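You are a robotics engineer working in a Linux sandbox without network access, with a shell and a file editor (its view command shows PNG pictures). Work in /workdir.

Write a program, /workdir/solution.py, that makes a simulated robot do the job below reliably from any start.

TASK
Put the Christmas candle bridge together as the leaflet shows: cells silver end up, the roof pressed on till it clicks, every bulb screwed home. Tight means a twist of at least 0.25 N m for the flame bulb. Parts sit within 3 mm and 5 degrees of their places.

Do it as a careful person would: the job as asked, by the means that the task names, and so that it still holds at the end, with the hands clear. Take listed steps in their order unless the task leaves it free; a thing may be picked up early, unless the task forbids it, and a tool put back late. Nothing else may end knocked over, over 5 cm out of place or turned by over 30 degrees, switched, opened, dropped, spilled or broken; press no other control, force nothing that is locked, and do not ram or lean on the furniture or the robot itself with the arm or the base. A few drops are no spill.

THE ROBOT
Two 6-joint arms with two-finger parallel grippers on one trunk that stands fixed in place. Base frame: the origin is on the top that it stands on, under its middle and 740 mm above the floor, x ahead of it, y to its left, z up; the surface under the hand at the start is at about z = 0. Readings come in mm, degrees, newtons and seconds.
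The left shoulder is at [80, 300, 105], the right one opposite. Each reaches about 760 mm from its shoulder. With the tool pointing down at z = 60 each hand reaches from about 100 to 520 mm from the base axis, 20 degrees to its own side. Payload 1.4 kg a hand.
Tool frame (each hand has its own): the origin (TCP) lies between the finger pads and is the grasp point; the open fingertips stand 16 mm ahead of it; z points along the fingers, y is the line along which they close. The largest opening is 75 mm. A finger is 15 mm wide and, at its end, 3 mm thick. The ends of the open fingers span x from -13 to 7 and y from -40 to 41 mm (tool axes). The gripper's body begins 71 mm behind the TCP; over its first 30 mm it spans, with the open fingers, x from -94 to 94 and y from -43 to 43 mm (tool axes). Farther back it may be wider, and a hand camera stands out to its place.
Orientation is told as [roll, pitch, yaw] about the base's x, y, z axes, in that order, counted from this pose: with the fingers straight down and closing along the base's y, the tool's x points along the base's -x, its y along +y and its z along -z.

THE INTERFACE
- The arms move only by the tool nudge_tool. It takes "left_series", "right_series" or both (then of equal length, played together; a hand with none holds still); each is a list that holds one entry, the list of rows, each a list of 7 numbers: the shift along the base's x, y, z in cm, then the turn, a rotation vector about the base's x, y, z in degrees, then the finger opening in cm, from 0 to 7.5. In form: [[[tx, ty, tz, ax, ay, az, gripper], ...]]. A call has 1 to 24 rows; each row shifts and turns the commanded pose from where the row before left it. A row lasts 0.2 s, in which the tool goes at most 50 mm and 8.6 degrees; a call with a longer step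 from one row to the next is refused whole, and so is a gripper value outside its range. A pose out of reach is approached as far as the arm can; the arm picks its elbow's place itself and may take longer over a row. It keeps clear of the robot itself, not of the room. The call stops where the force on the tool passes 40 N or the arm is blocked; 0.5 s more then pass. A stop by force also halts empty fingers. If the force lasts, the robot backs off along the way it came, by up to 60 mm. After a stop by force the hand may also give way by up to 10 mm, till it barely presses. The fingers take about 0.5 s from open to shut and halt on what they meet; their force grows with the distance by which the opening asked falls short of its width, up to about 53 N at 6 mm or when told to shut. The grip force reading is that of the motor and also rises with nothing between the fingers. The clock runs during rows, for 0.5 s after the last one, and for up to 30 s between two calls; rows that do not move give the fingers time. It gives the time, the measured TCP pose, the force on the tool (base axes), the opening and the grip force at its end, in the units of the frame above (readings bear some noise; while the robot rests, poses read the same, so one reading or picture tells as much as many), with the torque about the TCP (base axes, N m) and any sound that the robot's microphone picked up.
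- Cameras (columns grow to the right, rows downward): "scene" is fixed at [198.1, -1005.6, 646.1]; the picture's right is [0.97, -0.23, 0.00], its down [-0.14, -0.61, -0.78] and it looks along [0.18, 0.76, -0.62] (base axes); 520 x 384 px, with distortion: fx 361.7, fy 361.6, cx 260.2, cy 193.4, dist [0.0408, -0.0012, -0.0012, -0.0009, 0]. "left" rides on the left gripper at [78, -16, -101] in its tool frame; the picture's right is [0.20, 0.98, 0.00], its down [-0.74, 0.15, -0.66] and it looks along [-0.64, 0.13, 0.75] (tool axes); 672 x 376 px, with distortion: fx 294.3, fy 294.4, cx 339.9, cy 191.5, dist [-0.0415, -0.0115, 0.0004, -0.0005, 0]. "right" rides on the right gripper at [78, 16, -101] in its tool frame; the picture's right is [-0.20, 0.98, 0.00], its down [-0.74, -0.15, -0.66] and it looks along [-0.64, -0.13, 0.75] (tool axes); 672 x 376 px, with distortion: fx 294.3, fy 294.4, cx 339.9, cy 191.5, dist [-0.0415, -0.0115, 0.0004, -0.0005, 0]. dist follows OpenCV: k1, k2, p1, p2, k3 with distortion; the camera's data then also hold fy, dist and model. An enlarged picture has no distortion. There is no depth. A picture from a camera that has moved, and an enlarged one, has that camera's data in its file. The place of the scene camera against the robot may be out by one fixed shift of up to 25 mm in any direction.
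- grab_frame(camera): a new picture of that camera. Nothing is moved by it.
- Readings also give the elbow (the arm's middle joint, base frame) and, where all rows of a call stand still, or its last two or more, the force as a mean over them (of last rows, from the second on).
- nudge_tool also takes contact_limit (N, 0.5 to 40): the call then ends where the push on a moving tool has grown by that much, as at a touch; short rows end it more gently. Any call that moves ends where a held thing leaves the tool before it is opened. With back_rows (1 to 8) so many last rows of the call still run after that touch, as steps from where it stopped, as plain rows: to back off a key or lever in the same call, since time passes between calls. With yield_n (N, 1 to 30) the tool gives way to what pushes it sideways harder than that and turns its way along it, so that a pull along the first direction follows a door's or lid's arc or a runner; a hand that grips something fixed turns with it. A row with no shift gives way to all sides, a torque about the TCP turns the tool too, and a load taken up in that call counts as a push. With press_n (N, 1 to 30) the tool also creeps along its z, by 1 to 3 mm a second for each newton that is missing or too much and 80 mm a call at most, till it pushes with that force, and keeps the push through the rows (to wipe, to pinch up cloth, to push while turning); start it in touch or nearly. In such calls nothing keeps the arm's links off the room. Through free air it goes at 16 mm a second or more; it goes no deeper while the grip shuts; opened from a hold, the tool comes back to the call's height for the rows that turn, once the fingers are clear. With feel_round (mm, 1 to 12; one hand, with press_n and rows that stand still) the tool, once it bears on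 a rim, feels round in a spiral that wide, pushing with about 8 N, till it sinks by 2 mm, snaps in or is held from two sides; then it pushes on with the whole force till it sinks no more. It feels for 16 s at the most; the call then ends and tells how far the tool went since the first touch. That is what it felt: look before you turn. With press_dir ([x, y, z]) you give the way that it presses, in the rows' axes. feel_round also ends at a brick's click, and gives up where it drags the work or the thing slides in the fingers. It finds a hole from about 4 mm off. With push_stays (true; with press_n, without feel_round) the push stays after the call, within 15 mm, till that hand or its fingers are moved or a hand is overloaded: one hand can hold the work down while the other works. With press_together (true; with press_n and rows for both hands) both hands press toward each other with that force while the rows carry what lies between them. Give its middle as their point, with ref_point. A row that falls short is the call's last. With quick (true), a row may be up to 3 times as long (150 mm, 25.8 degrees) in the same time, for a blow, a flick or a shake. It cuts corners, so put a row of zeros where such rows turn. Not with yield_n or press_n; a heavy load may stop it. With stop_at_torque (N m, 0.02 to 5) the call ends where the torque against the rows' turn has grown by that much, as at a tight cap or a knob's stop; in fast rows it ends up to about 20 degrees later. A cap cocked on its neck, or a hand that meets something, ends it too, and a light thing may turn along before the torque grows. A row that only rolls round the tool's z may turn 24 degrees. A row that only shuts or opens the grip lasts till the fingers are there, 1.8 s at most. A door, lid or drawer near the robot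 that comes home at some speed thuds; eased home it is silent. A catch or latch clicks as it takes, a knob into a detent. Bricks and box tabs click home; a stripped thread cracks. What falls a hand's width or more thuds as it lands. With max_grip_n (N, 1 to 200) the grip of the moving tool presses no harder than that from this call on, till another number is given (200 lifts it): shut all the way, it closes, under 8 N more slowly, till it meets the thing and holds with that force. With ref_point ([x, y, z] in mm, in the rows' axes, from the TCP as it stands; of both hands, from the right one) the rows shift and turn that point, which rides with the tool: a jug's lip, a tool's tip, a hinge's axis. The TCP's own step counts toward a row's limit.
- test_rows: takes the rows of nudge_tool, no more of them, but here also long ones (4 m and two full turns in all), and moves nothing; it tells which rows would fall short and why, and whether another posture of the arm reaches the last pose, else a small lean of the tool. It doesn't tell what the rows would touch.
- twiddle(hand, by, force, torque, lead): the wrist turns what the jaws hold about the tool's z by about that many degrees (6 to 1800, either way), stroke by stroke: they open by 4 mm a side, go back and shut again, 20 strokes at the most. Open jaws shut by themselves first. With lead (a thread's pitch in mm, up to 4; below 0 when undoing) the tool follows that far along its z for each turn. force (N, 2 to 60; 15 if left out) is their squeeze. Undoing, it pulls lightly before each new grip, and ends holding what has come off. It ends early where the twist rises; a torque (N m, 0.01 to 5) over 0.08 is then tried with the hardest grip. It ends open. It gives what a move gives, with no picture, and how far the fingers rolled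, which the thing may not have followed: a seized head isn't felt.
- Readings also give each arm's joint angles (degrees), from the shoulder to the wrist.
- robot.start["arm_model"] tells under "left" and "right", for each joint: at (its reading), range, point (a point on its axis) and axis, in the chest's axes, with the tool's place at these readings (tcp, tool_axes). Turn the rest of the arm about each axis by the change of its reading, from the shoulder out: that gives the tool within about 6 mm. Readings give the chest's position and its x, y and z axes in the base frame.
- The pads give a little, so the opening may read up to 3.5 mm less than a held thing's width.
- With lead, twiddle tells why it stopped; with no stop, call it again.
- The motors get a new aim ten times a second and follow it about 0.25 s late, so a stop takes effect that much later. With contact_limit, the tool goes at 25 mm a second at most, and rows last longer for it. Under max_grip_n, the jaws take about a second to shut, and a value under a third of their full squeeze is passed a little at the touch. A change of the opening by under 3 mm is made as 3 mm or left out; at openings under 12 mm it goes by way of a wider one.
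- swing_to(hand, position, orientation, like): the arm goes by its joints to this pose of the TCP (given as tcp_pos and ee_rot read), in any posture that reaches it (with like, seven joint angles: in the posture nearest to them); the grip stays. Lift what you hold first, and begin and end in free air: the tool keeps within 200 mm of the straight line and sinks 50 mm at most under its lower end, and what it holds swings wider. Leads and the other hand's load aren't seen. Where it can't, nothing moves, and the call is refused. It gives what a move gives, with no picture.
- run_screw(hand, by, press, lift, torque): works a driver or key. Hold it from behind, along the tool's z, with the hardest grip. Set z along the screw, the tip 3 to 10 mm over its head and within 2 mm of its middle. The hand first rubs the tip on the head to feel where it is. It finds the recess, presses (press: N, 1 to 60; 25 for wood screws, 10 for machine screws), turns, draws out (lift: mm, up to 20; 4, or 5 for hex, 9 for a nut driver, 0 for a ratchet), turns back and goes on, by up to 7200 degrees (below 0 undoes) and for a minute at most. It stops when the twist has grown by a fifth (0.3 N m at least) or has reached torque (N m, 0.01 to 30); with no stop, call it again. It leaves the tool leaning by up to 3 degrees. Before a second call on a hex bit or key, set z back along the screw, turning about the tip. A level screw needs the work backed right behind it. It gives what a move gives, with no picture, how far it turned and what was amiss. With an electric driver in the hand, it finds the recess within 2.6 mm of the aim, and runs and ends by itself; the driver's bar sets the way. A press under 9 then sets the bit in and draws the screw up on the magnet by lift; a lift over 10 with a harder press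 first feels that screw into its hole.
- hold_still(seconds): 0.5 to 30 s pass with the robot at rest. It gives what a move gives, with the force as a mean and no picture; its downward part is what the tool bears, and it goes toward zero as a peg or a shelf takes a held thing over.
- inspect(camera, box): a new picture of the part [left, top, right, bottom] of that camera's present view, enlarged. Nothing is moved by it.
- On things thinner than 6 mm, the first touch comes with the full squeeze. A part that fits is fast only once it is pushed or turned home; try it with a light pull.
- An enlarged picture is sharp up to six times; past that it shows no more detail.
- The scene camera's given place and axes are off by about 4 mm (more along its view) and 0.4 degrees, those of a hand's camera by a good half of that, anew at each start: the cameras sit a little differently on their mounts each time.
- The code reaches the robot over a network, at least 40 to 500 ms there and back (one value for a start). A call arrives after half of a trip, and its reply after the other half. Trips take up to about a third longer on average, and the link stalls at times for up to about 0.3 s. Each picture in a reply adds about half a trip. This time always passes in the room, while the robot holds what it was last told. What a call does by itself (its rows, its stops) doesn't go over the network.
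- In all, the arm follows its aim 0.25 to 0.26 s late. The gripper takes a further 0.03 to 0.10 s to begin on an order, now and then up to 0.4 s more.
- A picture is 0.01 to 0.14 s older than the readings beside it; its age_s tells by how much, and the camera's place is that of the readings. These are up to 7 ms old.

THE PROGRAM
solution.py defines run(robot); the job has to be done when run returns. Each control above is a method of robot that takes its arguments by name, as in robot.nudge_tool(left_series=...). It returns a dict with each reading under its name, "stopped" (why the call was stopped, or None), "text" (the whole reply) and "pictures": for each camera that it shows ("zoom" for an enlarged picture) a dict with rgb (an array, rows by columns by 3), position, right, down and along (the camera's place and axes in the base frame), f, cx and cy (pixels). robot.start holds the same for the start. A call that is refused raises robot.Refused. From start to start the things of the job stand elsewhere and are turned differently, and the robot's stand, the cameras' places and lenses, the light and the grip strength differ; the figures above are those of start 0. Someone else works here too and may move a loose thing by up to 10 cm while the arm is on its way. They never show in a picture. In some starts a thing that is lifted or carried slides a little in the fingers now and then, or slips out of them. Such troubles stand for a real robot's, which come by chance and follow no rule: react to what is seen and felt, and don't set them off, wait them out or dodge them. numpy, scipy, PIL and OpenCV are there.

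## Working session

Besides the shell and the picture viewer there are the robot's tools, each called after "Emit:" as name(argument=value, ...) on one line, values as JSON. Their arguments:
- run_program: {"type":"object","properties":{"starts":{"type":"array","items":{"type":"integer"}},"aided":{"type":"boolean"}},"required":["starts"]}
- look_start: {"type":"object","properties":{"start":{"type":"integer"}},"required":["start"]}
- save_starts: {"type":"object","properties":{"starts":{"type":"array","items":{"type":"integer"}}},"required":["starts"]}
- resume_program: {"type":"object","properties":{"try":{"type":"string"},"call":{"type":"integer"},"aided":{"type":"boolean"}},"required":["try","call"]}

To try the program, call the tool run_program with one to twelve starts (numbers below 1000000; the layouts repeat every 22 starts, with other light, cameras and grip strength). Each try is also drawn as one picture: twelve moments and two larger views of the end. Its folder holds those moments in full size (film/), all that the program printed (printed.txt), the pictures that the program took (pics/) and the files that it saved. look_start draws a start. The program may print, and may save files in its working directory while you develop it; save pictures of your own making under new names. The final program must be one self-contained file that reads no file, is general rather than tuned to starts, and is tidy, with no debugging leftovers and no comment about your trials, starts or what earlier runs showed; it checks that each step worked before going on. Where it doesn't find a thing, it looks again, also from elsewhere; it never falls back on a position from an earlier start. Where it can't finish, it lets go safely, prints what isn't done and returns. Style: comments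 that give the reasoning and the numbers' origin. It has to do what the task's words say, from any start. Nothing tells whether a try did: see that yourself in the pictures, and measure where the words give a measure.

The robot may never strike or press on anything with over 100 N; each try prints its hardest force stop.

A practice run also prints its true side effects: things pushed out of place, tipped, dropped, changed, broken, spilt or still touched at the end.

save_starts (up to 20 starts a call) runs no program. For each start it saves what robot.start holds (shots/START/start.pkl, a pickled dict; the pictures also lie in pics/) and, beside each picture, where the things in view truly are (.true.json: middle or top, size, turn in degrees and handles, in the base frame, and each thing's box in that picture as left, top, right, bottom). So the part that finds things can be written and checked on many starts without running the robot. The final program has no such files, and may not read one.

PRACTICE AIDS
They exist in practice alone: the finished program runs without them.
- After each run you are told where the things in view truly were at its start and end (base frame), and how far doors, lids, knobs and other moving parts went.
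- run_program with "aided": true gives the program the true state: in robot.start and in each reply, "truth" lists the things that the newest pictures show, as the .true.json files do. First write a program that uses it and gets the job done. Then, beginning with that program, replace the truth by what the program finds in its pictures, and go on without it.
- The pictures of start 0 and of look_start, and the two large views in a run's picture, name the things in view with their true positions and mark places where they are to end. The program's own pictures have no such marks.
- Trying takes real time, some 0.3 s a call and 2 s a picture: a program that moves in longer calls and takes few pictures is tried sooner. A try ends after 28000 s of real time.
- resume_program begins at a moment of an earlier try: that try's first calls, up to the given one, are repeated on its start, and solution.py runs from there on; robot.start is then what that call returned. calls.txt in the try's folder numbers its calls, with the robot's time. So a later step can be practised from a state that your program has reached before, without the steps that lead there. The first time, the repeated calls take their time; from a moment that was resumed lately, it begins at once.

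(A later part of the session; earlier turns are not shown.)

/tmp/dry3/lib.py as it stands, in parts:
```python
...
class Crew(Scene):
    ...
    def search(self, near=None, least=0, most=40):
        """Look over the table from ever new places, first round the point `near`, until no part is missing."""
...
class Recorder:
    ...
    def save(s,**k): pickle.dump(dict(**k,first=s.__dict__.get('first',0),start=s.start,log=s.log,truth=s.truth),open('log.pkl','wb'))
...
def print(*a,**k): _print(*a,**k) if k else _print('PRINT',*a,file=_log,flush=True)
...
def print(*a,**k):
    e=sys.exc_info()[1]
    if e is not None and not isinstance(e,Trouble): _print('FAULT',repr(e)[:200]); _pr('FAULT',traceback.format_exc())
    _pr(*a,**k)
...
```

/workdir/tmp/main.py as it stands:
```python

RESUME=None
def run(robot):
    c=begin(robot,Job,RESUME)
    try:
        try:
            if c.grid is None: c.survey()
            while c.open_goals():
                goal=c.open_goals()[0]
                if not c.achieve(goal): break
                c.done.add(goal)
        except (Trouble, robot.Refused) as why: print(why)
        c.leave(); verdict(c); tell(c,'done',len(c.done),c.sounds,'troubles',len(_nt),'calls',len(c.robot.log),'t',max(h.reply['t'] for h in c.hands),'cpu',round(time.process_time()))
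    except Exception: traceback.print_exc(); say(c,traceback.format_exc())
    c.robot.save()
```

```bash
cd /workdir && cat src/f_move.py && cat src/b_track.py | sed -n 1,260p
```

```text
# ---------------------------------------------------------------- moving an arm

class Trouble(Exception):
    """A step did not work; the job looks at where things are now and goes on from there."""


class Hand(Arm):
    """An arm that moves. Its angles q are those of the links: the motors' readings with the gears' play taken out."""
    # Both measured by stepping each joint to and fro: a motor stays this far behind its aim, and a link behind its motor.
    STICK = np.radians([0.04, 0.2, 0.17, 0.39, 0.35, 0.35])
    PLAY = np.radians([0.13, 0.13, 0.13, 0.09, 0.09, 0.1])

    def __init__(self, robot, hand, belief, sounds):
        super().__init__(robot.start, hand)
        self.robot, self.belief, self.sounds, self.reply = robot, belief, sounds, robot.start
        belief.add(self, np.diag(self.DOUBT ** 2))
        self.aim, self.motors, self.flank = read_pose(robot.start, hand), self.q, np.zeros(6)
        self.opening, self.load, self.parking = 75.0, None, None
        self.adrift = False  # whether a stop or a press has left it unclear where the robot's own aim is
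        self.barred = False  # whether the last move was cut short to keep off the robot's body
        self.first_picture = Picture(robot.start["pictures"][hand])
        self.mount = pose((78.2, 16.2 * self.sign, -100.6), self.camera[:3, :3])  # as the pictures' data have it
        self.bias = (self.aim @ self.mount - self.first_picture.given)[:3, 3]

    def reading(self, name):
        return np.array(self.reply[f"{self.hand}_{name}"], float)

    def call(self, control, **arguments):
        self.reply = control(**arguments)
        if self.reply.get("heard"):
            self.sounds.append(str(self.reply["heard"]))

    def lens(self, pic=None, opening=None):
        """A picture told where it was taken from and where the fingers are in it; or a stand-in, to see what one would show."""
        pic = pic or self.first_picture
        pic.T = self.eye()
        own = fingers(self.reading("finger_gap") if opening is None else opening) + CARRIAGE
        pic.covered = pic.grown(pic.paint(pic.blank(), own, self.tool()), 2)
        return pic

    def play(self, q, flank):
        """A link lags the way its motor last went, unless its weight holds it against one flank."""
        return self.PLAY * np.clip(self.terms(q)[3] / 0.15 - flank, -1, 1)

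    def send(self, aims, still=2, **options):
        """Play one row for each aim, then rows at rest. Returns why the arm stopped, or None."""
        steps = [gap(A, B) for A, B in zip([self.aim] + aims, aims)] + [np.zeros(6)] * still
        rows = [[*(s[:3] / 10), *np.degrees(s[3:]), float(self.opening) / 10] for s in steps]
        for i in range(0, len(rows), 24):
            self.call(self.robot.nudge_tool, **{self.hand + "_series": [rows[i:i + 24]]}, **options)
            stop = self.note(aims[i:i + 24])
            if stop:
                return stop
        return None

    def note(self, aims):
        """Take in the reply to a move. After a stop, or a row that fell short, the next rows count from where the tool is."""
        stop = self.reply["stopped"] or ("out of reach" if "out of reach" in self.reply["text"] else None)
        self.barred = "robot's body" in self.reply["text"]
        if stop:
            self.call(self.robot.hold_still, seconds=0.7)  # such a reply comes while the arm still moves
            aims, self.aim, self.adrift = [], read_pose(self.reply, self.hand), True
        motors = self.inverse(read_pose(self.reply, self.hand))
        way = [motors]
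        if aims:
            self.aim = aims[-1]
            way = self.inverse(np.array(aims))
            way = way + (motors - way[-1]) * np.linspace(0, 1, len(way) + 1)[1:, None]
        for q in way:
            self.flank = np.clip(self.flank + (q - self.motors) / self.PLAY, -1, 1)
            self.motors = q
        self.belief.arrive(self, motors + self.play(motors, self.flank))
        return stop

    def note_picture(self, pic):
        """Now and then an arm creeps on by a millimetre or two after its move; a picture tells the readings of its own moment."""
        self.motors = self.inverse(shifted(pic.given, self.bias) @ inv(self.mount))
        self.belief.arrive(self, self.motors + self.play(self.motors, self.flank))

    def aims_for(self, Q):
        """The poses to command so that the links pass through Q: each joint is led by what friction and play take."""
        lead = np.clip((self.inverse(self.aim) - self.motors) / self.STICK, -1, 1)
        flank, last, aims = self.flank, self.q, []
        for q in Q:
            lead = np.clip(lead + (q - last) / (0.15 * DEG), -1, 1)
            flank = np.clip(flank + (q - last) / (0.15 * DEG), -1, 1)
            aims.append(self.forward(np.clip(q - self.play(q, flank) + lead * self.STICK, *self.limits.T)))
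            last = q
        return aims

    def follow(self, Q, speed=42.0, still=2):
        """Go along the postures Q at `speed` mm a row at most, easing in and out of the corners. This ends within about 2 mm."""
        way = np.vstack([self.q, Q])
        way = way[np.r_[True, length(np.diff(way, axis=0)) > 1e-6]]
        if len(way) < 2:
            return None
        at = np.r_[0, np.cumsum(length(np.diff(way, axis=0)))]
        heads = unit(np.diff(way, axis=0) * LEVERS)
        corners = at[np.r_[True, (heads[1:] * heads[:-1]).sum(1) < 0.94, True]]
        fine = np.linspace(0, at[-1], int(at[-1] / 4) + 3)
        T = self.forward(np.array([np.interp(fine, at, x) for x in way.T]).T)
        shift = np.linalg.norm(np.diff(T[:, :3, 3], axis=0), axis=1)
        turn = np.linalg.norm(np.diff(T[:, :3, :3], axis=0), axis=(1, 2)) / math.sqrt(2)
        eased = np.sqrt(15 ** 2 + 50 * np.abs(fine[1:, None] - corners).min(1))
        # A row may be 50 mm and 8.6 degrees; the rest is left for the lead against friction.
        rows = np.r_[0, np.cumsum(np.max([shift / speed, turn / (6.5 * DEG), np.diff(fine) / eased], 0))]
        marks = np.interp(np.linspace(0, rows[-1], math.ceil(rows[-1]) + 1)[1:], rows, fine)
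        aims = self.aims_for(np.array([np.interp(marks, at, x) for x in way.T]).T)
        stop = self.send(in_short_steps(self.aim, aims), still)
        if still and not stop:
            # The robot does not tell where a press left its aim; where a free move ends shows it.
            astray = gap(T[-1], self.forward(self.q))
            if norm(astray[:3]) > (20 if self.adrift else 7) or norm(astray[3:]) > 3 * DEG:
                self.aim, self.adrift = moved(self.aim, astray), True
                return "it ended far from its aim"
            self.aim, self.adrift = shifted(self.aim, astray[:3] * (1.0 if self.adrift else 0.25)), False
        return stop

    def line(self, start, goal, step=6.0):
        """The postures along a straight way of the tool, without its beginning."""
        move = gap(start, goal)
        count = math.ceil(max(norm(move[:3]) / step, norm(move[3:]) / (3 * DEG), 1))
        return self.solve(np.array([moved(start, move * s) for s in np.arange(1, count + 1) / count]))

    def above(self, T, height):
        """The pose from which the tool comes down to T; at the end of its reach it is also drawn back, or it could not rise."""
        out = (T[..., :3, 3] - self.foot) * (1, 1, 0)
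        back = np.clip((np.linalg.norm(out, axis=-1, keepdims=True) - 620) / 100, 0, 0.6)
        return shifted(T, height * (EZ - back * unit(out)))

    def turn_joints(self, dq):
        """Add a small turn of the joints to the aim as it is. Calls that may yield run more smoothly, and scatter half as much."""
        T = self.forward(np.linspace(self.motors, self.motors + dq, int(length(dq) / 5) + 2))
        stop = self.send([moved(self.aim, gap(T[0], row)) for row in T[1:]], yield_n=30)
        if stop:
            raise Trouble(f"the {self.hand} hand was stopped: {stop}")

    def shifting(self, q, X, d):
        """The turns that shift the tool's point X by d. The wrist rests: it sticks for 3 mm whenever it turns back."""
        _, points, axes = self.links(q)
        return np.r_[np.linalg.solve(cross(axes[:3], X - points[:3]).T, d), 0, 0, 0]

    def shift(self, X, d):
        self.turn_joints(self.shifting(self.q, X, d))

    def settle(self, goal, within):
        """Shift until the point between the pads is where the goal puts it, or the hand has met something just short of there.

        A sticking joint can make it hunt to and fro, so each time it is content with more."""
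        for k in range(7):
            miss = goal[:3, 3] - self.tool()[:3, 3]
            touches = self.reading("ft_force")[2] > 7.5  # in free air, friction shows as up to 4 N
            if norm(miss) < within + 0.35 * k or norm(miss) > 15 or k == 6 or touches:
                break
            self.shift(self.tool()[:3, 3], miss)
        if norm(miss) > 3.5:
            raise Trouble(f"the {self.hand} hand does not get to its place")

    def swing(self, T, height):
        """The shoulder's turn that lifts the pose T by this height, and where that leaves it.

        The work is about level with the shoulder, so this is nearly straight up, and no other joint's sticking bends the way."""
        _, points, axes = self.links(self.q)
        turn = height / cross(axes[1], T[:3, 3] - points[1])[2]
        return turn * np.eye(6)[1], turned(T, axes[1] * turn, points[1])

    def downward(self):
        """Straight down, as the readings have it."""
        return (self.forward(self.q)[:3, :3] @ self.tool()[:3, :3].T @ -EZ).tolist()

    def press(self, force, rows=4):
        """Creep down, by about a third of a millimetre for each row and newton, until the tool pushes with this force."""
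        way, before = np.array(self.downward()), read_pose(self.reply, self.hand)
        self.call(self.robot.nudge_tool, **{self.hand + "_series": [[[0] * 6 + [self.opening / 10]] * rows]},
                  press_n=force, press_dir=way.tolist())
        went = gap(before, read_pose(self.reply, self.hand))[:3] @ way
        self.note([shifted(self.aim, way * (went + force / 4 * (not self.adrift)))])
        self.adrift = True

    def lean_on(self, depth):
        """Put the aim so much lower: the soft arm then pushes on what it holds with about a newton for each millimetre."""
        self.send([shifted(self.aim, depth * np.array(self.downward()))], 0)

    def twist(self, X, turn):
        """Turn about the upright through X. Returns the torque against the turn."""
        start = self.tool()
        shares = np.linspace(0, 1, math.ceil(abs(turn) / (7 * DEG)) + 1)
        T = self.forward(self.solve(np.array([turned(start, EZ * turn * s, X) for s in shares])))
        if np.isnan(T).any():
            raise Trouble("the turn is out of reach")
        stop = self.send([moved(self.aim, gap(T[0], row)) for row in T[1:]])
        if stop:
            raise Trouble(f"the {self.hand} hand was stopped: {stop}")
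        return -np.sign(turn) * self.reading("ft_torque")[2]

    def set_opening(self, opening, force=200, rows=3):
        self.opening = opening
        self.send([], rows, max_grip_n=force)

    def balls(self, opening=None):
        """The hand and its load as balls in the tool's axes."""
        balls = hand_balls(self.sign, self.reading("finger_gap") if opening is None else opening)
        return balls if self.load is None else np.vstack([balls, self.load.kind.balls_at(self.load.grip)])

    def prisms(self, q):
        """This arm in the posture q, as an obstacle to the other."""
        eye, points, axes = self.links(q)
        links = [(pose(c), np.array([0, 0, 44.0]), 44.0) for c in arm_balls(points, axes)[0]]
        return links + [(eye @ self.tcp @ T, half, r) for T, half, r in (slab((-94, -62, -200), (100, 62, -50)),
                                                                       slab((-60, -50, -50), (30, 50, 30)))]


def in_short_steps(start, aims):
    """The same aims, with more put between wherever a step would be too long for one row."""
    short = []
    for aim in aims:
        step = gap(start, aim)
        count = int(max(norm(step[:3]) / 49, norm(step[3:]) / (8.4 * DEG))) + 1
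        short += [moved(start, step * k / count) for k in range(1, count)] + [aim]
        start = aim
    return short


# ---------------------------------------------------------------- shapes

class Solid:
    """A convex piece of a thing: corners for its outline, faces for what it hides."""

    def __init__(self, corners, colour=None, coarse=None):
        self.corners, self.colour = np.array(corners, float), colour
        faces = ConvexHull(self.corners if coarse is None else coarse).equations
        self.faces = np.unique(faces.round(4), axis=0)
        self.centre = (self.corners.min(0) + self.corners.max(0)) / 2
        self.radius = np.linalg.norm(self.corners - self.centre, axis=1).max()

    def entry(self, eye, rays):
        """After how many of its own lengths each ray from the eye enters this solid; infinite if it passes by."""
        rate, room = rays @ self.faces[:, :3].T, -(self.faces[:, :3] @ eye + self.faces[:, 3])
        t = room / np.where(np.abs(rate) < 1e-9, 1e-9, rate)
        enter, leave = np.where(rate < 0, t, 0).max(1), np.where(rate >= 0, t, np.inf).min(1)
        return np.where(enter < leave, enter, np.inf)

    def hides(self, eye, X):
        """Which points lie behind this solid by more than 1 mm, seen from the eye."""
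        return self.entry(eye, X - eye) < 1 - 1.0 / np.linalg.norm(X - eye, axis=1)

    def distance(self, X):
        """A lower bound of the points' distance from the solid; below zero inside."""
        return (X @ self.faces[:, :3].T + self.faces[:, 3]).max(-1)


class Rim:
    """A round edge, seen from the side that `facing` points to along z; if it lies in a hollow, through that one's `mouth`."""

    def __init__(self, centre, radius, colour, facing=1, mouth=None):
        self.centre, self.radius, self.colour, self.facing = np.array(centre, float), radius, colour, facing
        self.corners, self.mouth = ring(radius, 0, 48) + centre, mouth

    def frames(self, eye, X):
        """Which of the points are seen through this rim."""
        through = X + (eye - X) * (self.centre[2] - X[:, 2:]) / (eye[2] - X[:, 2:])
        return np.linalg.norm(through - self.centre, axis=1) < self.radius - 0.7


def slab(lo, hi):
    """A box to keep clear of: its pose, half sizes and the radius of its upright edges."""
    lo, hi = np.array(lo, float), np.array(hi, float)
    return pose((lo + hi) / 2), (hi - lo) / 2 - (2, 2, 0), 2.0


def rod(radius, a, b):
    a, b = np.array(a, float), np.array(b, float)
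    return pose((a + b) / 2, turn_between(EZ, b - a)), EZ * norm(b - a) / 2, radius


def ring(radius, z, n):
    a = np.arange(n) * 2 * math.pi / n
    return np.c_[radius * np.cos(a), radius * np.sin(a), np.full(n, float(z))]


def lathe(profile, colour=None, at=(0, 0, 0)):
    """A turned solid from (radius, z) pairs."""
    fine, coarse = (np.vstack([ring(r, z, n) for r, z in profile]) + at for n in (40, 12))
    return Solid(fine, colour, coarse)


def block(lo, hi, colour=None, bevel=0.0):
    lo, hi = np.array(lo, float), np.array(hi, float)
    signs = np.array([[i, j, k] for i in (-1, 1) for j in (-1, 1) for k in (-1, 1)])
    sharp = (lo + hi) / 2 + signs * (hi - lo) / 2
    if not bevel:
        return Solid(sharp, colour)
    fan = np.array([unit([i, j, k]) for i in (0, 1) for j in (0, 1) for k in (0, 1) if i + j + k])
    return Solid(np.vstack([c + bevel * s * (fan - 1) for c, s in zip(sharp, signs)]), colour, sharp)


# ---------------------------------------------------------------- pictures

def feature(rgb, colour):
    """A measure that is higher on a thing of this colour than on what surrounds it; ratios, so light matters little."""
    r, g, b = rgb[..., 0] + 4, rgb[..., 1] + 4, rgb[..., 2] + 4
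    if colour == "any":
        return 0 * r
    if colour == "red":
        return np.clip((1 - np.maximum(g, b) / r - 0.3) / 0.3, 0, 1)
    if colour in ("dark", "slate"):
        return -np.log(np.maximum(np.maximum(r, g), b))
    if colour == "white":
        return np.log(np.minimum(np.minimum(r, g), b)) - 3 * np.clip(b / r - 1, 0, 0.3)
    if colour == "yellow":
        return np.clip((1 - b / g - 0.05) / 0.6, -0.2, 1)
    if colour == "wood":
        return np.clip((1 - b / g + 0.15) / 0.45, 0, 1)
    if colour == "green":
        return np.clip(1 - r / g, -0.8, 0.5) - np.log(b)  # a cell's shiny edges mirror the table, but darker
    return 0.7 * np.log(g) - np.clip(np.log(b / r) / 0.35, 0, 1)


HAND_FOCUS, TABLE_BLUE = 294.3, np.array([107.0, 130.0, 151.0])


def balance(data):
    """Gains that take out a camera's cast and brightness; the bluest fifth of what is not dark is the table."""
    rgb = data["rgb"][::3, ::3].reshape(-1, 3) + 1.0
    rgb = rgb[rgb[:, 1] > 60]
    blue = np.log(rgb[:, 2] / rgb[:, 0])
    return TABLE_BLUE / np.median(rgb[np.abs(blue - np.percentile(blue, 85)) < 0.07], 0)


class Picture:
    """An undistorted picture; T is the camera's pose (right, down, along) as well as it is known."""
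    maps = {}

    def __init__(self, data, gains=(1, 1, 1)):
        rgb = np.ascontiguousarray(data["rgb"])
        self.h, self.w = rgb.shape[:2]
        self.f, self.c = float(data["f"]), np.array([data["cx"], data["cy"]], float)
        if "dist" in data:
            key = (self.w, self.f, *self.c, *data["dist"])
            if key not in self.maps:
                K, flat = ([[self.f, 0, self.c[0]], [0, fy, self.c[1]], [0, 0, 1]] for fy in (data["fy"], self.f))
                self.maps[key] = cv2.initUndistortRectifyMap(np.array(K), np.array(data["dist"], float), None,
                                                             np.array(flat), (self.w, self.h), cv2.CV_32FC1)
            rgb = cv2.remap(rgb, *self.maps[key], cv2.INTER_CUBIC, borderMode=cv2.BORDER_REPLICATE)
            self.c -= 0.64  # so that whole and enlarged pictures of one view lie on each other
        self.rgb, self.enlarged = rgb * np.array(gains, np.float32), "dist" not in data
        u, _, v = np.linalg.svd(np.array([data["right"], data["down"], data["along"]], float).T)
        self.given = pose(data["position"], u @ v)
        self.T = self.given
        self.covered = np.zeros((self.h, self.w), np.uint8)

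    def pixels(self, C):
        return self.c + self.f * C[..., :2] / np.maximum(C[..., 2:], 1.0)

    def project(self, X):
        return self.pixels(apply(inv(self.T), X))

    def scale(self, X):
        """Pixels to a millimetre at the point X."""
        return self.f / max((X - self.T[:3, 3]) @ self.T[:3, 2], 0.5 * norm(X - self.T[:3, 3]), 1.0)

    def window(self, uv, half, scale):
        """A square part of this view to draw in, and the affine map that leads there."""
        view, corner = copy.copy(self), np.round(uv - half)
        view.f, view.c = self.f * scale, (self.c - corner) * scale
        view.w = view.h = int(2 * half * scale) + 1
        return view, np.c_[np.eye(2), -corner] * scale

    def rays(self, uv):
        d = (np.asarray(uv, float) - self.c) / self.f
        return np.concatenate([d, np.ones_like(d[..., :1])], -1) @ self.T[:3, :3].T

    def on_level(self, uv, z):
        d = self.rays(uv)
        return self.T[:3, 3] + d * (z - self.T[2, 3]) / np.minimum(d[..., 2:], -1e-3)

    def shows(self, uv, border=3):
        """Which pixels lie in the picture and are not covered by the hand's own fingers."""
        u, v = np.round(uv[..., 0]).astype(int), np.round(uv[..., 1]).astype(int)
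        ok = (u >= border) & (v >= border) & (u < self.w - border) & (v < self.h - border)
        return ok & (self.covered[np.clip(v, 0, self.h - 1), np.clip(u, 0, self.w - 1)] == 0)

    def outline(self, corners, T):
        """The outline of a convex solid at pose T, as points in the camera's axes; None if it is out of sight."""
        C = apply(inv(self.T) @ T, corners)
        near = 0.3 * np.linalg.norm(C, axis=1).min() + 1
        front = C[:, 2] > near
        if front.sum() < 3:
            return None
        if not front.all():
            a, b = C[front][::1 + front.sum() // 30, None], C[~front][None, ::1 + (~front).sum() // 30]
            cut = a + (b - a) * (a[..., 2:] - near) / (a[..., 2:] - b[..., 2:])
            C = np.vstack([C[front], cut.reshape(-1, 3)])
        uv = self.pixels(C)
        if (uv.max(0) < 0).any() or (uv.min(0) > (self.w, self.h)).any():
            return None
        return C[cv2.convexHull(uv.astype(np.float32), returnPoints=False).ravel()]

    def paint(self, mask, solids, T, value=1):
        for s in solids:
            C = self.outline(s.corners, T) if isinstance(s, Solid) else None
            if C is not None:
                uv = self.pixels(C).clip(-8e3, 8e3)
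                cv2.fillConvexPoly(mask, np.round(uv * 8).astype(np.int32), value, shift=3)
        return mask

    def blank(self):
        return np.zeros((self.h, self.w), np.uint8)

    def grown(self, mask, by):
        """The mask made wider by so many pixels of a whole picture, or narrower if that is below zero."""
        kernel = cv2.getStructuringElement(cv2.MORPH_ELLIPSE, (2 * round(abs(by) * self.f / HAND_FOCUS) + 1,) * 2)
        return (cv2.dilate if by > 0 else cv2.erode)(mask.astype(np.uint8), kernel)

    def shades(self):
        """Which pixels have the colour of each kind of thing, after the table's blue was balanced to TABLE_BLUE."""
        r, g, b = np.moveaxis(cv2.GaussianBlur(self.rgb, (0, 0), 0.7) + 4, -1, 0)
        red = np.maximum(g, b) < 0.62 * r
        green = (r + b < 1.76 * g) & (r < 0.8 * g) & (b < 1.08 * g)
        gold = (b < 0.56 * g) & ~red & (r > 0.85 * g)
        wood = (b < 0.82 * g) & ~gold & ~red & (r > g)
        return dict(red=red, green=green, gold=gold, wood=wood, warm=gold | wood | (red & (b < 0.6 * g)),
                    cell=green | ((b > 0.72 * r) & (b < 1.2 * r) & (g > 72)),
                    table=(b > 1.25 * r) & ~green & (g > 60), white=(b > 0.87 * r) & (b < 1.17 * r) & (g > 72),
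                    dark=(b > r) & (b < 1.32 * r) & (g < 105), light=(b < 1.25 * r) & (g > 66))


# ---------------------------------------------------------------- fitting a model's edges to pictures

def edge_points(pic, pieces, T, others, spacing):
    """Points (thing's axes), outward normals (picture) and colours of the edges that the camera can see."""
    to_thing = inv(T) @ pic.T
    eye = to_thing[:3, 3]
    found, polygons = [], {}
    for k, s in enumerate(pieces):
        if isinstance(s, Rim) and s.facing * unit(eye - s.centre)[2] < 0.25:
            continue
        C = pic.outline(s.corners, T) if s.colour else None
        if C is None or len(C) < 3:
            continue
        uv = pic.pixels(C)
        if isinstance(s, Solid):
            polygons[k] = uv
        side = np.roll(uv, -1, 0) - uv
        length = np.linalg.norm(side, axis=1) + 1e-9
        ends = np.cumsum(length)
        at = np.arange(spacing / 2, ends[-1], min(spacing, ends[-1] / 16))
        i = np.searchsorted(ends, at)
        j = (i + 1) % len(C)
        t = (1 - (ends[i] - at) / length[i])[:, None]
        t = t * C[i, 2:] / (t * C[i, 2:] + (1 - t) * C[j, 2:])
        P, n = C[i] + t * (C[j] - C[i]), np.c_[side[i, 1], -side[i, 0]] / length[i, None]
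        p = pic.pixels(P)
        ok = pic.shows(p + 2 * n) & pic.shows(p - 2 * n)
        found.append((apply(to_thing, P[ok]), p[ok], n[ok], np.full(ok.sum(), k)))
    if not found:
        return np.zeros((0, 3)), np.zeros((0, 2)), np.zeros((0, 2)), np.zeros(0, int)
    X, uv, n, owner = (np.concatenate(a) for a in zip(*found))
    keep = np.ones(len(X), bool)
    # An outline in front of another piece of its own colour does not show.
    for colour in {pieces[k].colour for k in polygons}:
        same = [k for k in polygons if pieces[k].colour == colour]
        if len(same) > 1:
            mask = pic.blank()
            for k in same:
                cv2.fillConvexPoly(mask, np.round(polygons[k].clip(-8e3, 8e3) * 8).astype(np.int32), 1, shift=3)
            u, v = np.round(uv + 2.5 * n).astype(int).clip(0, (pic.w - 1, pic.h - 1)).T
            keep &= ~(np.isin(owner, same) & (mask[v, u] > 0))
    sunk = [k for k, s in enumerate(pieces) if isinstance(s, Rim) and s.mouth]
    for k in sunk:
        keep[owner == k] &= pieces[k].mouth.frames(eye, X[owner == k])
    for solids, S in [(pieces, T), *others]:
        M = inv(S) @ T
        e, Y = apply(M, eye), apply(M, X)
        rays = (Y - e) / np.linalg.norm(Y - e, axis=1)[:, None]
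        for k, s in enumerate(solids):
            if isinstance(s, Solid):
                d = s.centre - e
                near = keep & (d @ d - (rays @ d) ** 2 < s.radius ** 2)
                if solids is pieces:
```

```bash
cd /workdir && ./py - <<'E'
import sys; sys.path.insert(0,'tmp')
from PIL import Image
ims=[Image.open(f'runs/047_start319/pics/{n}_zoom.png') for n in (128,130,135,137)]
print(ims[0].size)
W,H=ims[0].size
cr=[im.crop((W//2-170,0,W//2+170,H)).resize((340*5//4,H*5//4)) for im in ims]
o=Image.new('RGB',(sum(c.size[0] for c in cr),cr[0].size[1]))
x=0
for c in cr: o.paste(c,(x,0)); x+=c.size[0]
o.save('tmp/a.png')
E
```

```text
(672, 378)
```

View /workdir/tmp/a.png

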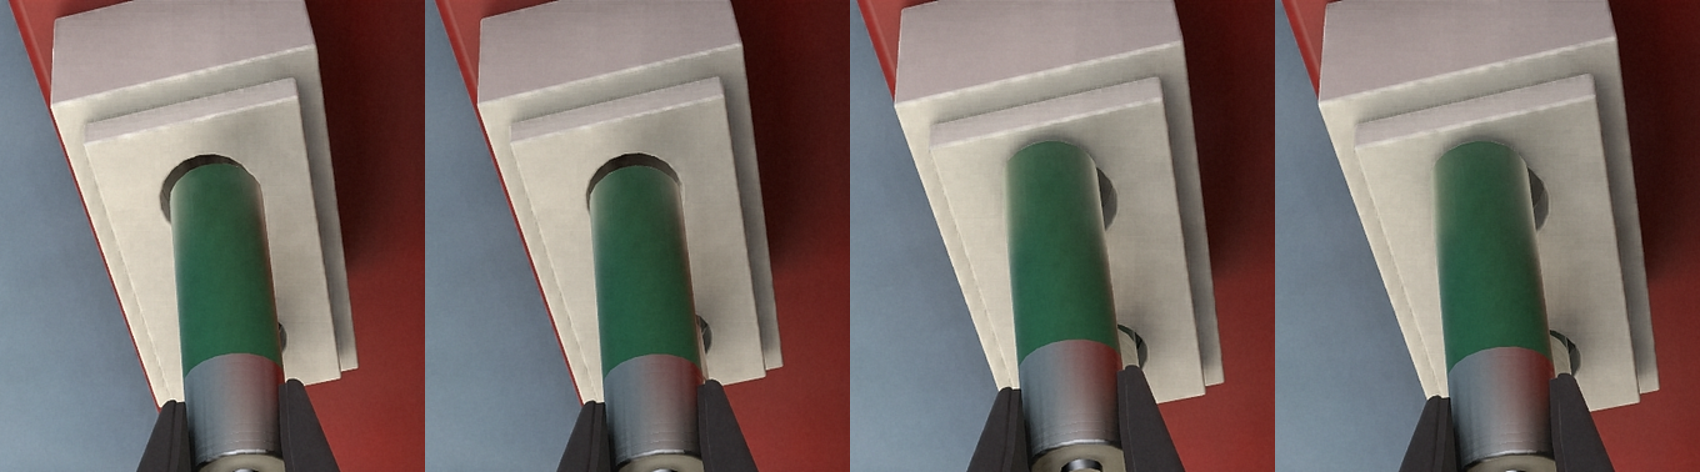

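```bash
cd /workdir && cat tmp/dv.sh; ls runs | tail -40; grep -n "GOALS\|class Goal" -A6 src/h_crew.py src/i_plan.py | head -70; grep -n "def push\|push" tmp/main.py | head -20
```

```text
#!/bin/bash
# dv.sh RUN from to : dev.txt between call numbers, without noise
awk -v a=${2:-0} -v b=${3:-99999} '{n=substr($1,2,length($1)-2)+0; if(n>=a&&n<=b) print}' /workdir/runs/$1/dev.txt | sed "s/{'stops so far[^}]*}//; s/, /,/g" | grep -v "!! .*gf [0-9.]*  *$" | grep -v checkpoint | cut -c1-${W:-170}
035_start75
035_start76
035_start80
035_start81
035_start96
036_start57
036_start82
036_start85
036_start87
037_start57
038_start110
038_start133
038_start156
039_start64
040_start64
041_start91
041_start92
042_start102
042_start107
042_start108
042_start123
043_start100
043_start105
043_start106
043_start112
044_start200
044_start206
044_start209
045_start211
045_start214
045_start217
045_start218
046_start217
046_start218
046_start220
046_start222
047_start309
047_start319
047_start325
047_start328
src/i_plan.py:67:class Goal:
src/i_plan.py-68-    """A part's place in the bridge's axes; `depth` is how far it slides onto or into its seat."""
src/i_plan.py-69-
src/i_plan.py-70-    def __init__(self, name, kind, at, depth):
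src/i_plan.py-71-        self.name, self.kind, self.place, self.depth = name, kind, pose(at), depth
src/i_plan.py-72-        self.rise = max(depth + 10, RISE)
src/i_plan.py-73-
--
src/i_plan.py:76:GOALS = ([Goal(f"cell {k + 1}", CELL, hole - 33.8 * EZ, 33.8) for k, hole in enumerate(CELL_HOLES)]
src/i_plan.py-77-         + [Goal("the roof", ROOF, COTTAGE + (LIP - 5.8) * EZ, 5.8)]
src/i_plan.py-78-         + [Goal(f"{kind.name} {k + 1}", kind, STEPS[k] + z * EZ, depth)
src/i_plan.py-79-            for kind, z, depth in ((DISH, 0, POST), (SLEEVE, 3, POST - 3), (BULB, POST - 9, 9)) for k in (0, 4, 1, 3, 2)])
src/i_plan.py-80-
src/i_plan.py-81-
src/i_plan.py-82-class Planner(Crew):
```

```bash
cd /workdir && grep -n -i "push" runs/046_start217/printed.txt | head -40
```

```text
(no output)
```

```bash
cd /workdir && cat tmp/main.py | head -150; W=200 tmp/dv.sh 046_start217 1 130 | head -120
```

```text
RESUME=None
def run(robot):
    c=begin(robot,Job,RESUME)
    try:
        try:
            if c.grid is None: c.survey()
            while c.open_goals():
                goal=c.open_goals()[0]
                if not c.achieve(goal): break
                c.done.add(goal)
        except (Trouble, robot.Refused) as why: print(why)
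        c.leave(); verdict(c); tell(c,'done',len(c.done),c.sounds,'troubles',len(_nt),'calls',len(c.robot.log),'t',max(h.reply['t'] for h in c.hands),'cpu',round(time.process_time()))
    except Exception: traceback.print_exc(); say(c,traceback.format_exc())
    c.robot.save()
[41] search () {}
[93] searched cell:2 roof:1 dish:5 sleeve:5 bulb:5 bulb strip:1 peg strip:1 cell block:1
[93] == cell 1
[93] choose cell 1 2 cost 1.2 
[93] take cell left [201.0,-52.0,0.0] tilt 0 lean 15 w 14 h 43.0
[103]   taken [-0.6,0.3,-1.1,-0.3,-0.4,-0.2] 106/113 F[1.5,-3.1,0.0] M[-0.04,0.04,0.0] gap 12.9 gf 17.1  
[103] thread cell 1 lean 15
[106]   sight [2.9,0.7,11.0] tilt [-0.2,0.1] 91/97 247/324 
[108]   sight [0.6,0.6,4.1] tilt [0.5,-0.8] 99/103 202/313 
[110]   sight [0.4,-0.8,2.9] tilt [0.6,-0.9] 89/102 228/312 
[111]   swing [-0.6,-0.9,-2.9] tilt [1.0,-1.2] F[1.8,-1.5,0.6] M[0.01,0.03,0.03] gap 12.9 gf 22.5  
[112]   swing [-0.0,-1.5,-4.2] tilt [1.0,-1.3] F[-3.5,3.6,-1.7] M[-0.04,-0.04,0.0] gap 12.9 gf 23.3  
[113]   press 8 (16,) [-0.8,0.1,-34.5] tilt [1.1,-1.4] F[-1.2,1.1,6.3] M[0.0,-0.04,0.01] gap 12.9 gf 22.3  
[114]   sight [0.1,0.3,-33.4] tilt [0.9,-1.5] 32/32 223/333 
[116]   astray [-1.2,0.7,-4.6,-0.1,0.2,-0.1] F[0.9,-1.4,-1.2] M[-0.03,-0.04,0.04] gap 22.0 gf 0.1  
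[117]   examine cell 1 64/77 289/398 [0.1,0.1,1.5] [-1.2,1.4] bridge [-0.7,0.8,0.0]
[117] == cell 2
[117] choose cell 2 1 cost 1.4 
[117] take cell right [518.0,-252.0,0.0] tilt 0 lean 10 w 14 h 43.0
[123]   peer failed 57/169
[127]   taken [2.0,0.4,1.9,-0.5,0.7,-0.1] 115/127 F[-6.2,-0.4,-3.5] M[0.0,-0.05,0.01] gap 12.9 gf 22.5  
[127] thread cell 2 lean 11
[130]   sight [0.9,-0.9,11.0] tilt [-0.1,0.3] 91/114 232/322 
```

```bash
cd /workdir && python3 - <<'E'
import glob,re,collections
out=collections.defaultdict(list)
for f in sorted(glob.glob('runs/0[3-4]*/dev.txt')):
    cur=None;seq=None
    L=open(f).read().split('\n')
    for i,l in enumerate(L):
        m=re.search(r'thread (\w+)',l)
        if m:
            cur=m.group(1); seq=[]; out[cur].append((f.split('/')[1],l.split()[0],seq))
        if re.search(r'take |== ',l): seq=None
        m=re.search(r'press (\d+) \((\d+),\) \[([^\]]*)\]',l)
        if m and seq is not None:
            s=None
            for l2 in L[i+1:i+3]:
                m2=re.search(r'sight \[([^\]]*)\].*?\] (\d+/\d+)',l2)
                if m2: s=(m2.group(1).replace(' ',''),m2.group(2)); break
            seq.append((int(m.group(1)),int(m.group(2)),m.group(3).replace(' ','').split(',')[2],s))
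for k in ('cell',):
    for run,n,seq in out[k]:
        print(run,n,' | '.join(f'{a}N/{b} {c} -> {s[0] if s else None} {s[1] if s else ""}' for a,b,c,s in seq))
import numpy as np
for k in ('dish','sleeve'):
    z=[float(seq[0][3][0].split(',')[2]) for run,n,seq in out[k] if seq and seq[0][3]]
    print(k,len(z),np.sort(z)[::-1][:25],np.median(z))
    for run,n,seq in out[k]:
        if seq and seq[0][3] and float(seq[0][3][0].split(',')[2])>-25: print(run,n,' | '.join(f'{a}N/{b} {c} -> {s[0] if s else None} {s[1] if s else ""}' for a,b,c,s in seq))
E
```

```text
031_start44 [70] 
031_start44 [95] 
031_start45 [62] 
031_start45 [95] 
031_start50 [59] 
031_start50 [100] 
031_start55 [68] 
031_start55 [95] 
031_start56 [60] 
031_start56 [86] 
031_start61 [81] 
031_start61 [117] 
031_start61 [228] 
033_start68 [62] 
033_start68 [120] 
033_start69 [57] 
033_start69 [81] 
033_start73 [73] 
033_start73 [96] 
033_start83 [66] 
033_start83 [98] 
033_start84 [67] 
033_start84 [103] 
034_start70 [77] 
034_start70 [102] 
034_start71 [69] 
034_start71 [95] 
034_start74 [54] 
034_start74 [79] 
034_start90 [59] 
034_start90 [93] 
035_start75 [53] 
035_start75 [78] 
035_start76 [78] 
035_start76 [106] 
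035_start80 [97] 
035_start80 [120] 
035_start81 [63] 
035_start81 [90] 
035_start96 [59] 
035_start96 [95] 
036_start57 [57] 
036_start57 [81] 
036_start82 [65] 
036_start82 [118] 
036_start85 [86] 
036_start85 [110] 
036_start87 [63] 
036_start87 [86] 
039_start64 [82] 
039_start64 [109] 
041_start91 [95] 8N/16 -34.2 -> -0.5,0.1,-34.1 20/20
041_start91 [147] 8N/16 -34.8 -> -0.5,0.5,-34.4 6/13
041_start92 [56] 8N/16 -34.4 -> -0.8,0.0,-34.3 11/11
041_start92 [80] 8N/16 -33.8 -> -1.2,-1.5,-33.6 12/12
042_start102 [59] 8N/16 -33.8 -> -0.8,0.1,-34.4 19/19
042_start102 [87] 8N/16 -34.6 -> -0.5,-0.2,-34.6 10/10
042_start107 [61] 8N/17 -35.4 -> -0.7,-0.5,-34.6 13/13
042_start107 [101] 8N/16 -34.2 -> -1.0,-1.0,-33.7 17/17
042_start108 [139] 8N/16 -35.4 -> -0.9,0.3,-34.6 13/13
042_start108 [163] 8N/16 -34.8 -> -0.8,-0.7,-34.4 9/9
042_start123 [61] 8N/16 -34.2 -> -1.1,-0.9,-33.9 14/14
042_start123 [91] 8N/16 -34.0 -> -1.2,0.3,-33.9 22/22
043_start100 [58] 8N/16 -34.3 -> -1.4,-2.8,-34.7 6/13
043_start100 [92] 8N/16 -34.0 -> -0.2,-0.8,-34.0 10/10
043_start105 [67] 8N/15 -34.2 -> -0.8,-0.3,-34.0 21/21
043_start105 [95] 8N/16 -34.6 -> -0.2,0.7,-33.6 38/38
043_start106 [69] 8N/15 -34.9 -> -0.8,-0.1,-34.8 12/12
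043_start106 [94] 8N/15 -34.7 -> -1.3,-0.9,-34.9 7/8
043_start112 [54] 8N/16 -34.3 -> -0.4,-0.0,-34.2 32/32
043_start112 [82] 8N/16 -34.6 -> -1.3,-2.2,-34.2 13/13
046_start217 [103] 8N/16 -34.5 -> 0.1,0.3,-33.4 32/32
046_start217 [127] 8N/17 -33.4 -> -0.3,-0.3,-33.2 38/38
046_start218 [69] 8N/16 -34.9 -> -1.0,0.4,-34.4 14/14
046_start218 [93] 8N/16 -34.6 -> -0.7,1.2,-34.1 25/35
046_start220 [68] 8N/16 -34.7 -> -0.7,-1.0,-34.4 12/14
046_start220 [96] 8N/16 -34.7 -> -0.5,0.1,-34.2 15/15
046_start222 [65] 8N/16 -34.9 -> 0.0,-0.2,-34.3 14/14
046_start222 [101] 8N/15 -34.1 -> -0.8,0.1,-34.3 12/12
dish 60 [-64.8 -65.6 -65.7 -65.7 -65.8 -65.8 -65.9 -65.9 -66.  -66.  -66.  -66.
 -66.1 -66.1 -66.1 -66.1 -66.2 -66.2 -66.2 -66.2 -66.3 -66.3 -66.3 -66.3
 -66.3] -66.5
sleeve 60 [-22.5 -25.4 -28.5 -31.1 -33.7 -33.8 -35.1 -35.7 -36.8 -38.6 -39.  -41.
 -42.5 -44.8 -45.9 -46.7 -47.4 -48.8 -48.8 -51.  -52.1 -52.4 -53.9 -54.4
 -55. ] -59.55
046_start218 [639] 8N/24 -24.0 -> 0.3,-0.1,-22.5 103/123 | 8N/21 -25.5 -> 0.4,0.2,-25.0 112/126 | 14N/13 -31.6 -> 0.6,0.1,-31.0 126/136
```

```bash
cd /workdir && grep -h -A14 "thread cell" runs/03[1-9]*/dev.txt | grep -E "press|push" | cut -c1-90 | awk '{print $2,$3}' | sort | uniq -c; sed -n 260,377p src/b_track.py; sed -n 1,60p tmp/dev.py
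```

```text
     47 press 8
                if solids is pieces:
                    near &= ~np.isin(owner, sunk + [k])
                if near.any():
                    keep[near] = ~s.hides(e, Y[near])
    return X[keep], uv[keep], n[keep], owner[keep]


def find_edges(pic, uv, n, colours, reach):
    """For each point, how far along its normal the colour's edge lies, and whether one was found."""
    steps = np.arange(-reach - 3, reach + 4)
    at = (uv[:, None] + steps[None, :, None] * n[:, None]).astype(np.float32)
    along = np.c_[-n[:, 1], n[:, 0]].astype(np.float32)[:, None]
    rgb = sum(cv2.remap(pic.rgb, at + k * along, None, cv2.INTER_LINEAR, borderMode=cv2.BORDER_REPLICATE)
              for k in (-1, 0, 1)) / 3
    F = np.zeros(rgb.shape[:2], np.float32)
    for colour in set(colours):
        rows = colours == colour
        F[rows] = feature(rgb[rows], colour)

    def drop(values):
        return (values[:, 1:-5] + values[:, 2:-4] - values[:, 4:-2] - values[:, 5:-1]) / 2

    fall = np.minimum(drop(F), 0.9) + 0.05 * (F[:, 2:-4] - F[:, 4:-2])
    # From close by any sharp step will do for an edge; so too for the roof, which may be lighter than its own shadow.
    if pic.enlarged or "slate" in colours:
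        change = np.linalg.norm(drop(np.log(rgb + 4)), axis=-1)
        fall = np.maximum(fall, np.minimum(2.2 * change, 0.17 + 0.3 * change))
    fall = fall * pic.shows(at[:, 5:-1]) * pic.shows(at[:, 1:-5])
    best = np.argmax(fall * (1 - 0.5 * (steps[3:-3] / (reach + 1)) ** 2), 1)
    rows = np.arange(len(uv))
    # The share of the inner colour in the pixels across the edge places it to a fraction of a pixel.
    window = rgb[rows[:, None], best[:, None] + np.arange(7)]
    inner, outer = window[:, :2].mean(1), window[:, 5:].mean(1)
    step = inner - outer
    share = np.einsum("nkc,nc->nk", window[:, 1:6] - outer[:, None], step) / ((step * step).sum(1)[:, None] + 1e-3)
    good = (fall[rows, best] > 0.17) & (np.linalg.norm(step, axis=1) > 7)
    return best - reach - 2.5 + share.clip(-0.1, 1.1).sum(1), good


class Fit:
    """A fitted pose: info is the inverse covariance of (shift, turn about the thing's origin) in base axes."""

    def __init__(self, T, info, hits, total):
        self.T, self.info, self.hits, self.total = T, info, hits, total
        self.share = hits / max(total, 1)


def fit_edges(views, pieces, T, doubt, reaches, begin=None):
    """Move a model until its edges lie on those in the pictures.

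    views holds (picture, what else stands in it); doubt is the covariance of the pose given; reaches are the search
    widths, from coarse to fine. Their unit is a pixel, or 0.2 mm if that is more: the models are no better."""
    start, prior, T = T, np.linalg.inv(doubt), T if begin is None else begin
    names = np.array([str(s.colour) for s in pieces])
    info, hits, total = np.zeros((6, 6)), 0, 0
    for reach in reaches:
        J, miss, total = [], [], 0
        for pic, others in views:
            grain = max(1.0, 0.2 * pic.scale(T[:3, 3]))
            X, uv, n, owner = edge_points(pic, pieces, T, others, 4 * grain)
            total += len(X)
            if len(X) == 0:
                continue
            d, good = find_edges(pic, uv, n, names[owner], round(reach * grain))
            arm = X[good] @ T[:3, :3].T
            C = apply(inv(pic.T), arm + T[:3, 3])
            g = np.c_[n[good], -(n[good] * C[:, :2]).sum(1) / C[:, 2]] * pic.f / C[:, 2:] @ pic.T[:3, :3].T
            J.append(np.c_[g / grain, cross(arm, g) / grain, np.ones(len(g))])
            miss.append(d[good] / grain)
        if sum(len(m) for m in miss) < 6:
            return Fit(T, np.zeros((6, 6)), 0, total)
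        J, miss = np.vstack(J), np.concatenate(miss)
        away = gap(start, T)
        move = np.zeros(7)
        for scale in np.geomspace(reach, max(0.2 * reach, 0.7), 5):
            r = miss - J @ move
            # Neighbouring edge points share their errors, so many count for little more than twenty.
            w = 1 / (1 + (r / scale) ** 2) ** 2 / max(0.5, 0.1 * reach) ** 2 / (1 + len(r) / 20)
            # The seventh unknown lets blur move all edges in or out by half a unit, which is then not taken for depth.
            full = (J * w[:, None]).T @ J + np.diag([0] * 6 + [1 / 0.5 ** 2])
            move = np.linalg.solve(full + np.pad(prior, (0, 1)), J.T @ (w * miss) - np.r_[prior @ away, 0])
        info = full[:6, :6] - np.outer(full[:6, 6], full[6, :6]) / full[6, 6]
        T = moved(T, move[:6])
        hits = int((np.abs(miss - J @ move) < 1.3).sum())
    return Fit(T, info, hits, total)


def match_outline(pic, kind, votes, uv, extent, level=0.0):
    """Rests on this level, within `extent` pixels of uv, whose outline suits the votes (1 for, -1 against), with scores up to 1.

    The best of each rest and half turn is given, best first."""
    size = kind.radius * pic.scale(pic.on_level(uv, 20))
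    view, warp = pic.window(uv, 1.5 * size + extent, min(1.0, (14 + kind.radius / 6) / size))
    field = cv2.warpAffine(votes, warp, (view.w, view.h))
    trim = [s for s in kind.pieces if s.colour != kind.pieces[0].colour and s.centre[2] > kind.pieces[0].centre[2]]
    best = {}
    for k, (rest, period) in enumerate(kind.rests):
        centre = apply(rest, kind.pieces[0].centre)
        X = pic.on_level(uv, centre[2] + level)
        for yaw in np.arange(0, period + 1e-3 * (period == 0), min(15 * DEG, 20 / kind.radius)):
            T = pose(X, rot(EZ * yaw)) @ shifted(rest, -centre)
            inner = view.paint(view.paint(view.blank(), kind.body, T), trim, T, 0)
            outer = cv2.dilate(inner, np.ones((3, 3), np.uint8), iterations=3)
            if inner.sum() < 8:
                continue
            u, v, w, h = cv2.boundingRect(outer)
            outer -= cv2.dilate(inner, np.ones((3, 3), np.uint8))
            stencil = (inner / inner.sum() - outer / max(outer.sum(), 1)).astype(np.float32)[v:v + h, u:u + w] / 2
            _, score, _, corner = cv2.minMaxLoc(cv2.matchTemplate(field, stencil, cv2.TM_CCORR))
            if score > best.get((k, yaw // math.pi), (0, 0))[1]:
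                best[k, yaw // math.pi] = shifted(T, view.on_level(view.project(X) + corner - (u, v), X[2]) - X), score
    return sorted(best.values(), key=lambda match: -match[1])


def spread(shift, turn, R=np.eye(3)):
    """The covariance of a pose from standard errors (mm, degrees) along the axes R."""
    B = np.kron(np.eye(2), R)
    return B @ np.diag(np.r_[np.ones(3) * shift, np.ones(3) * turn * DEG] ** 2) @ B.Tsed: can't read tmp/dev.py: No such file or directory
```

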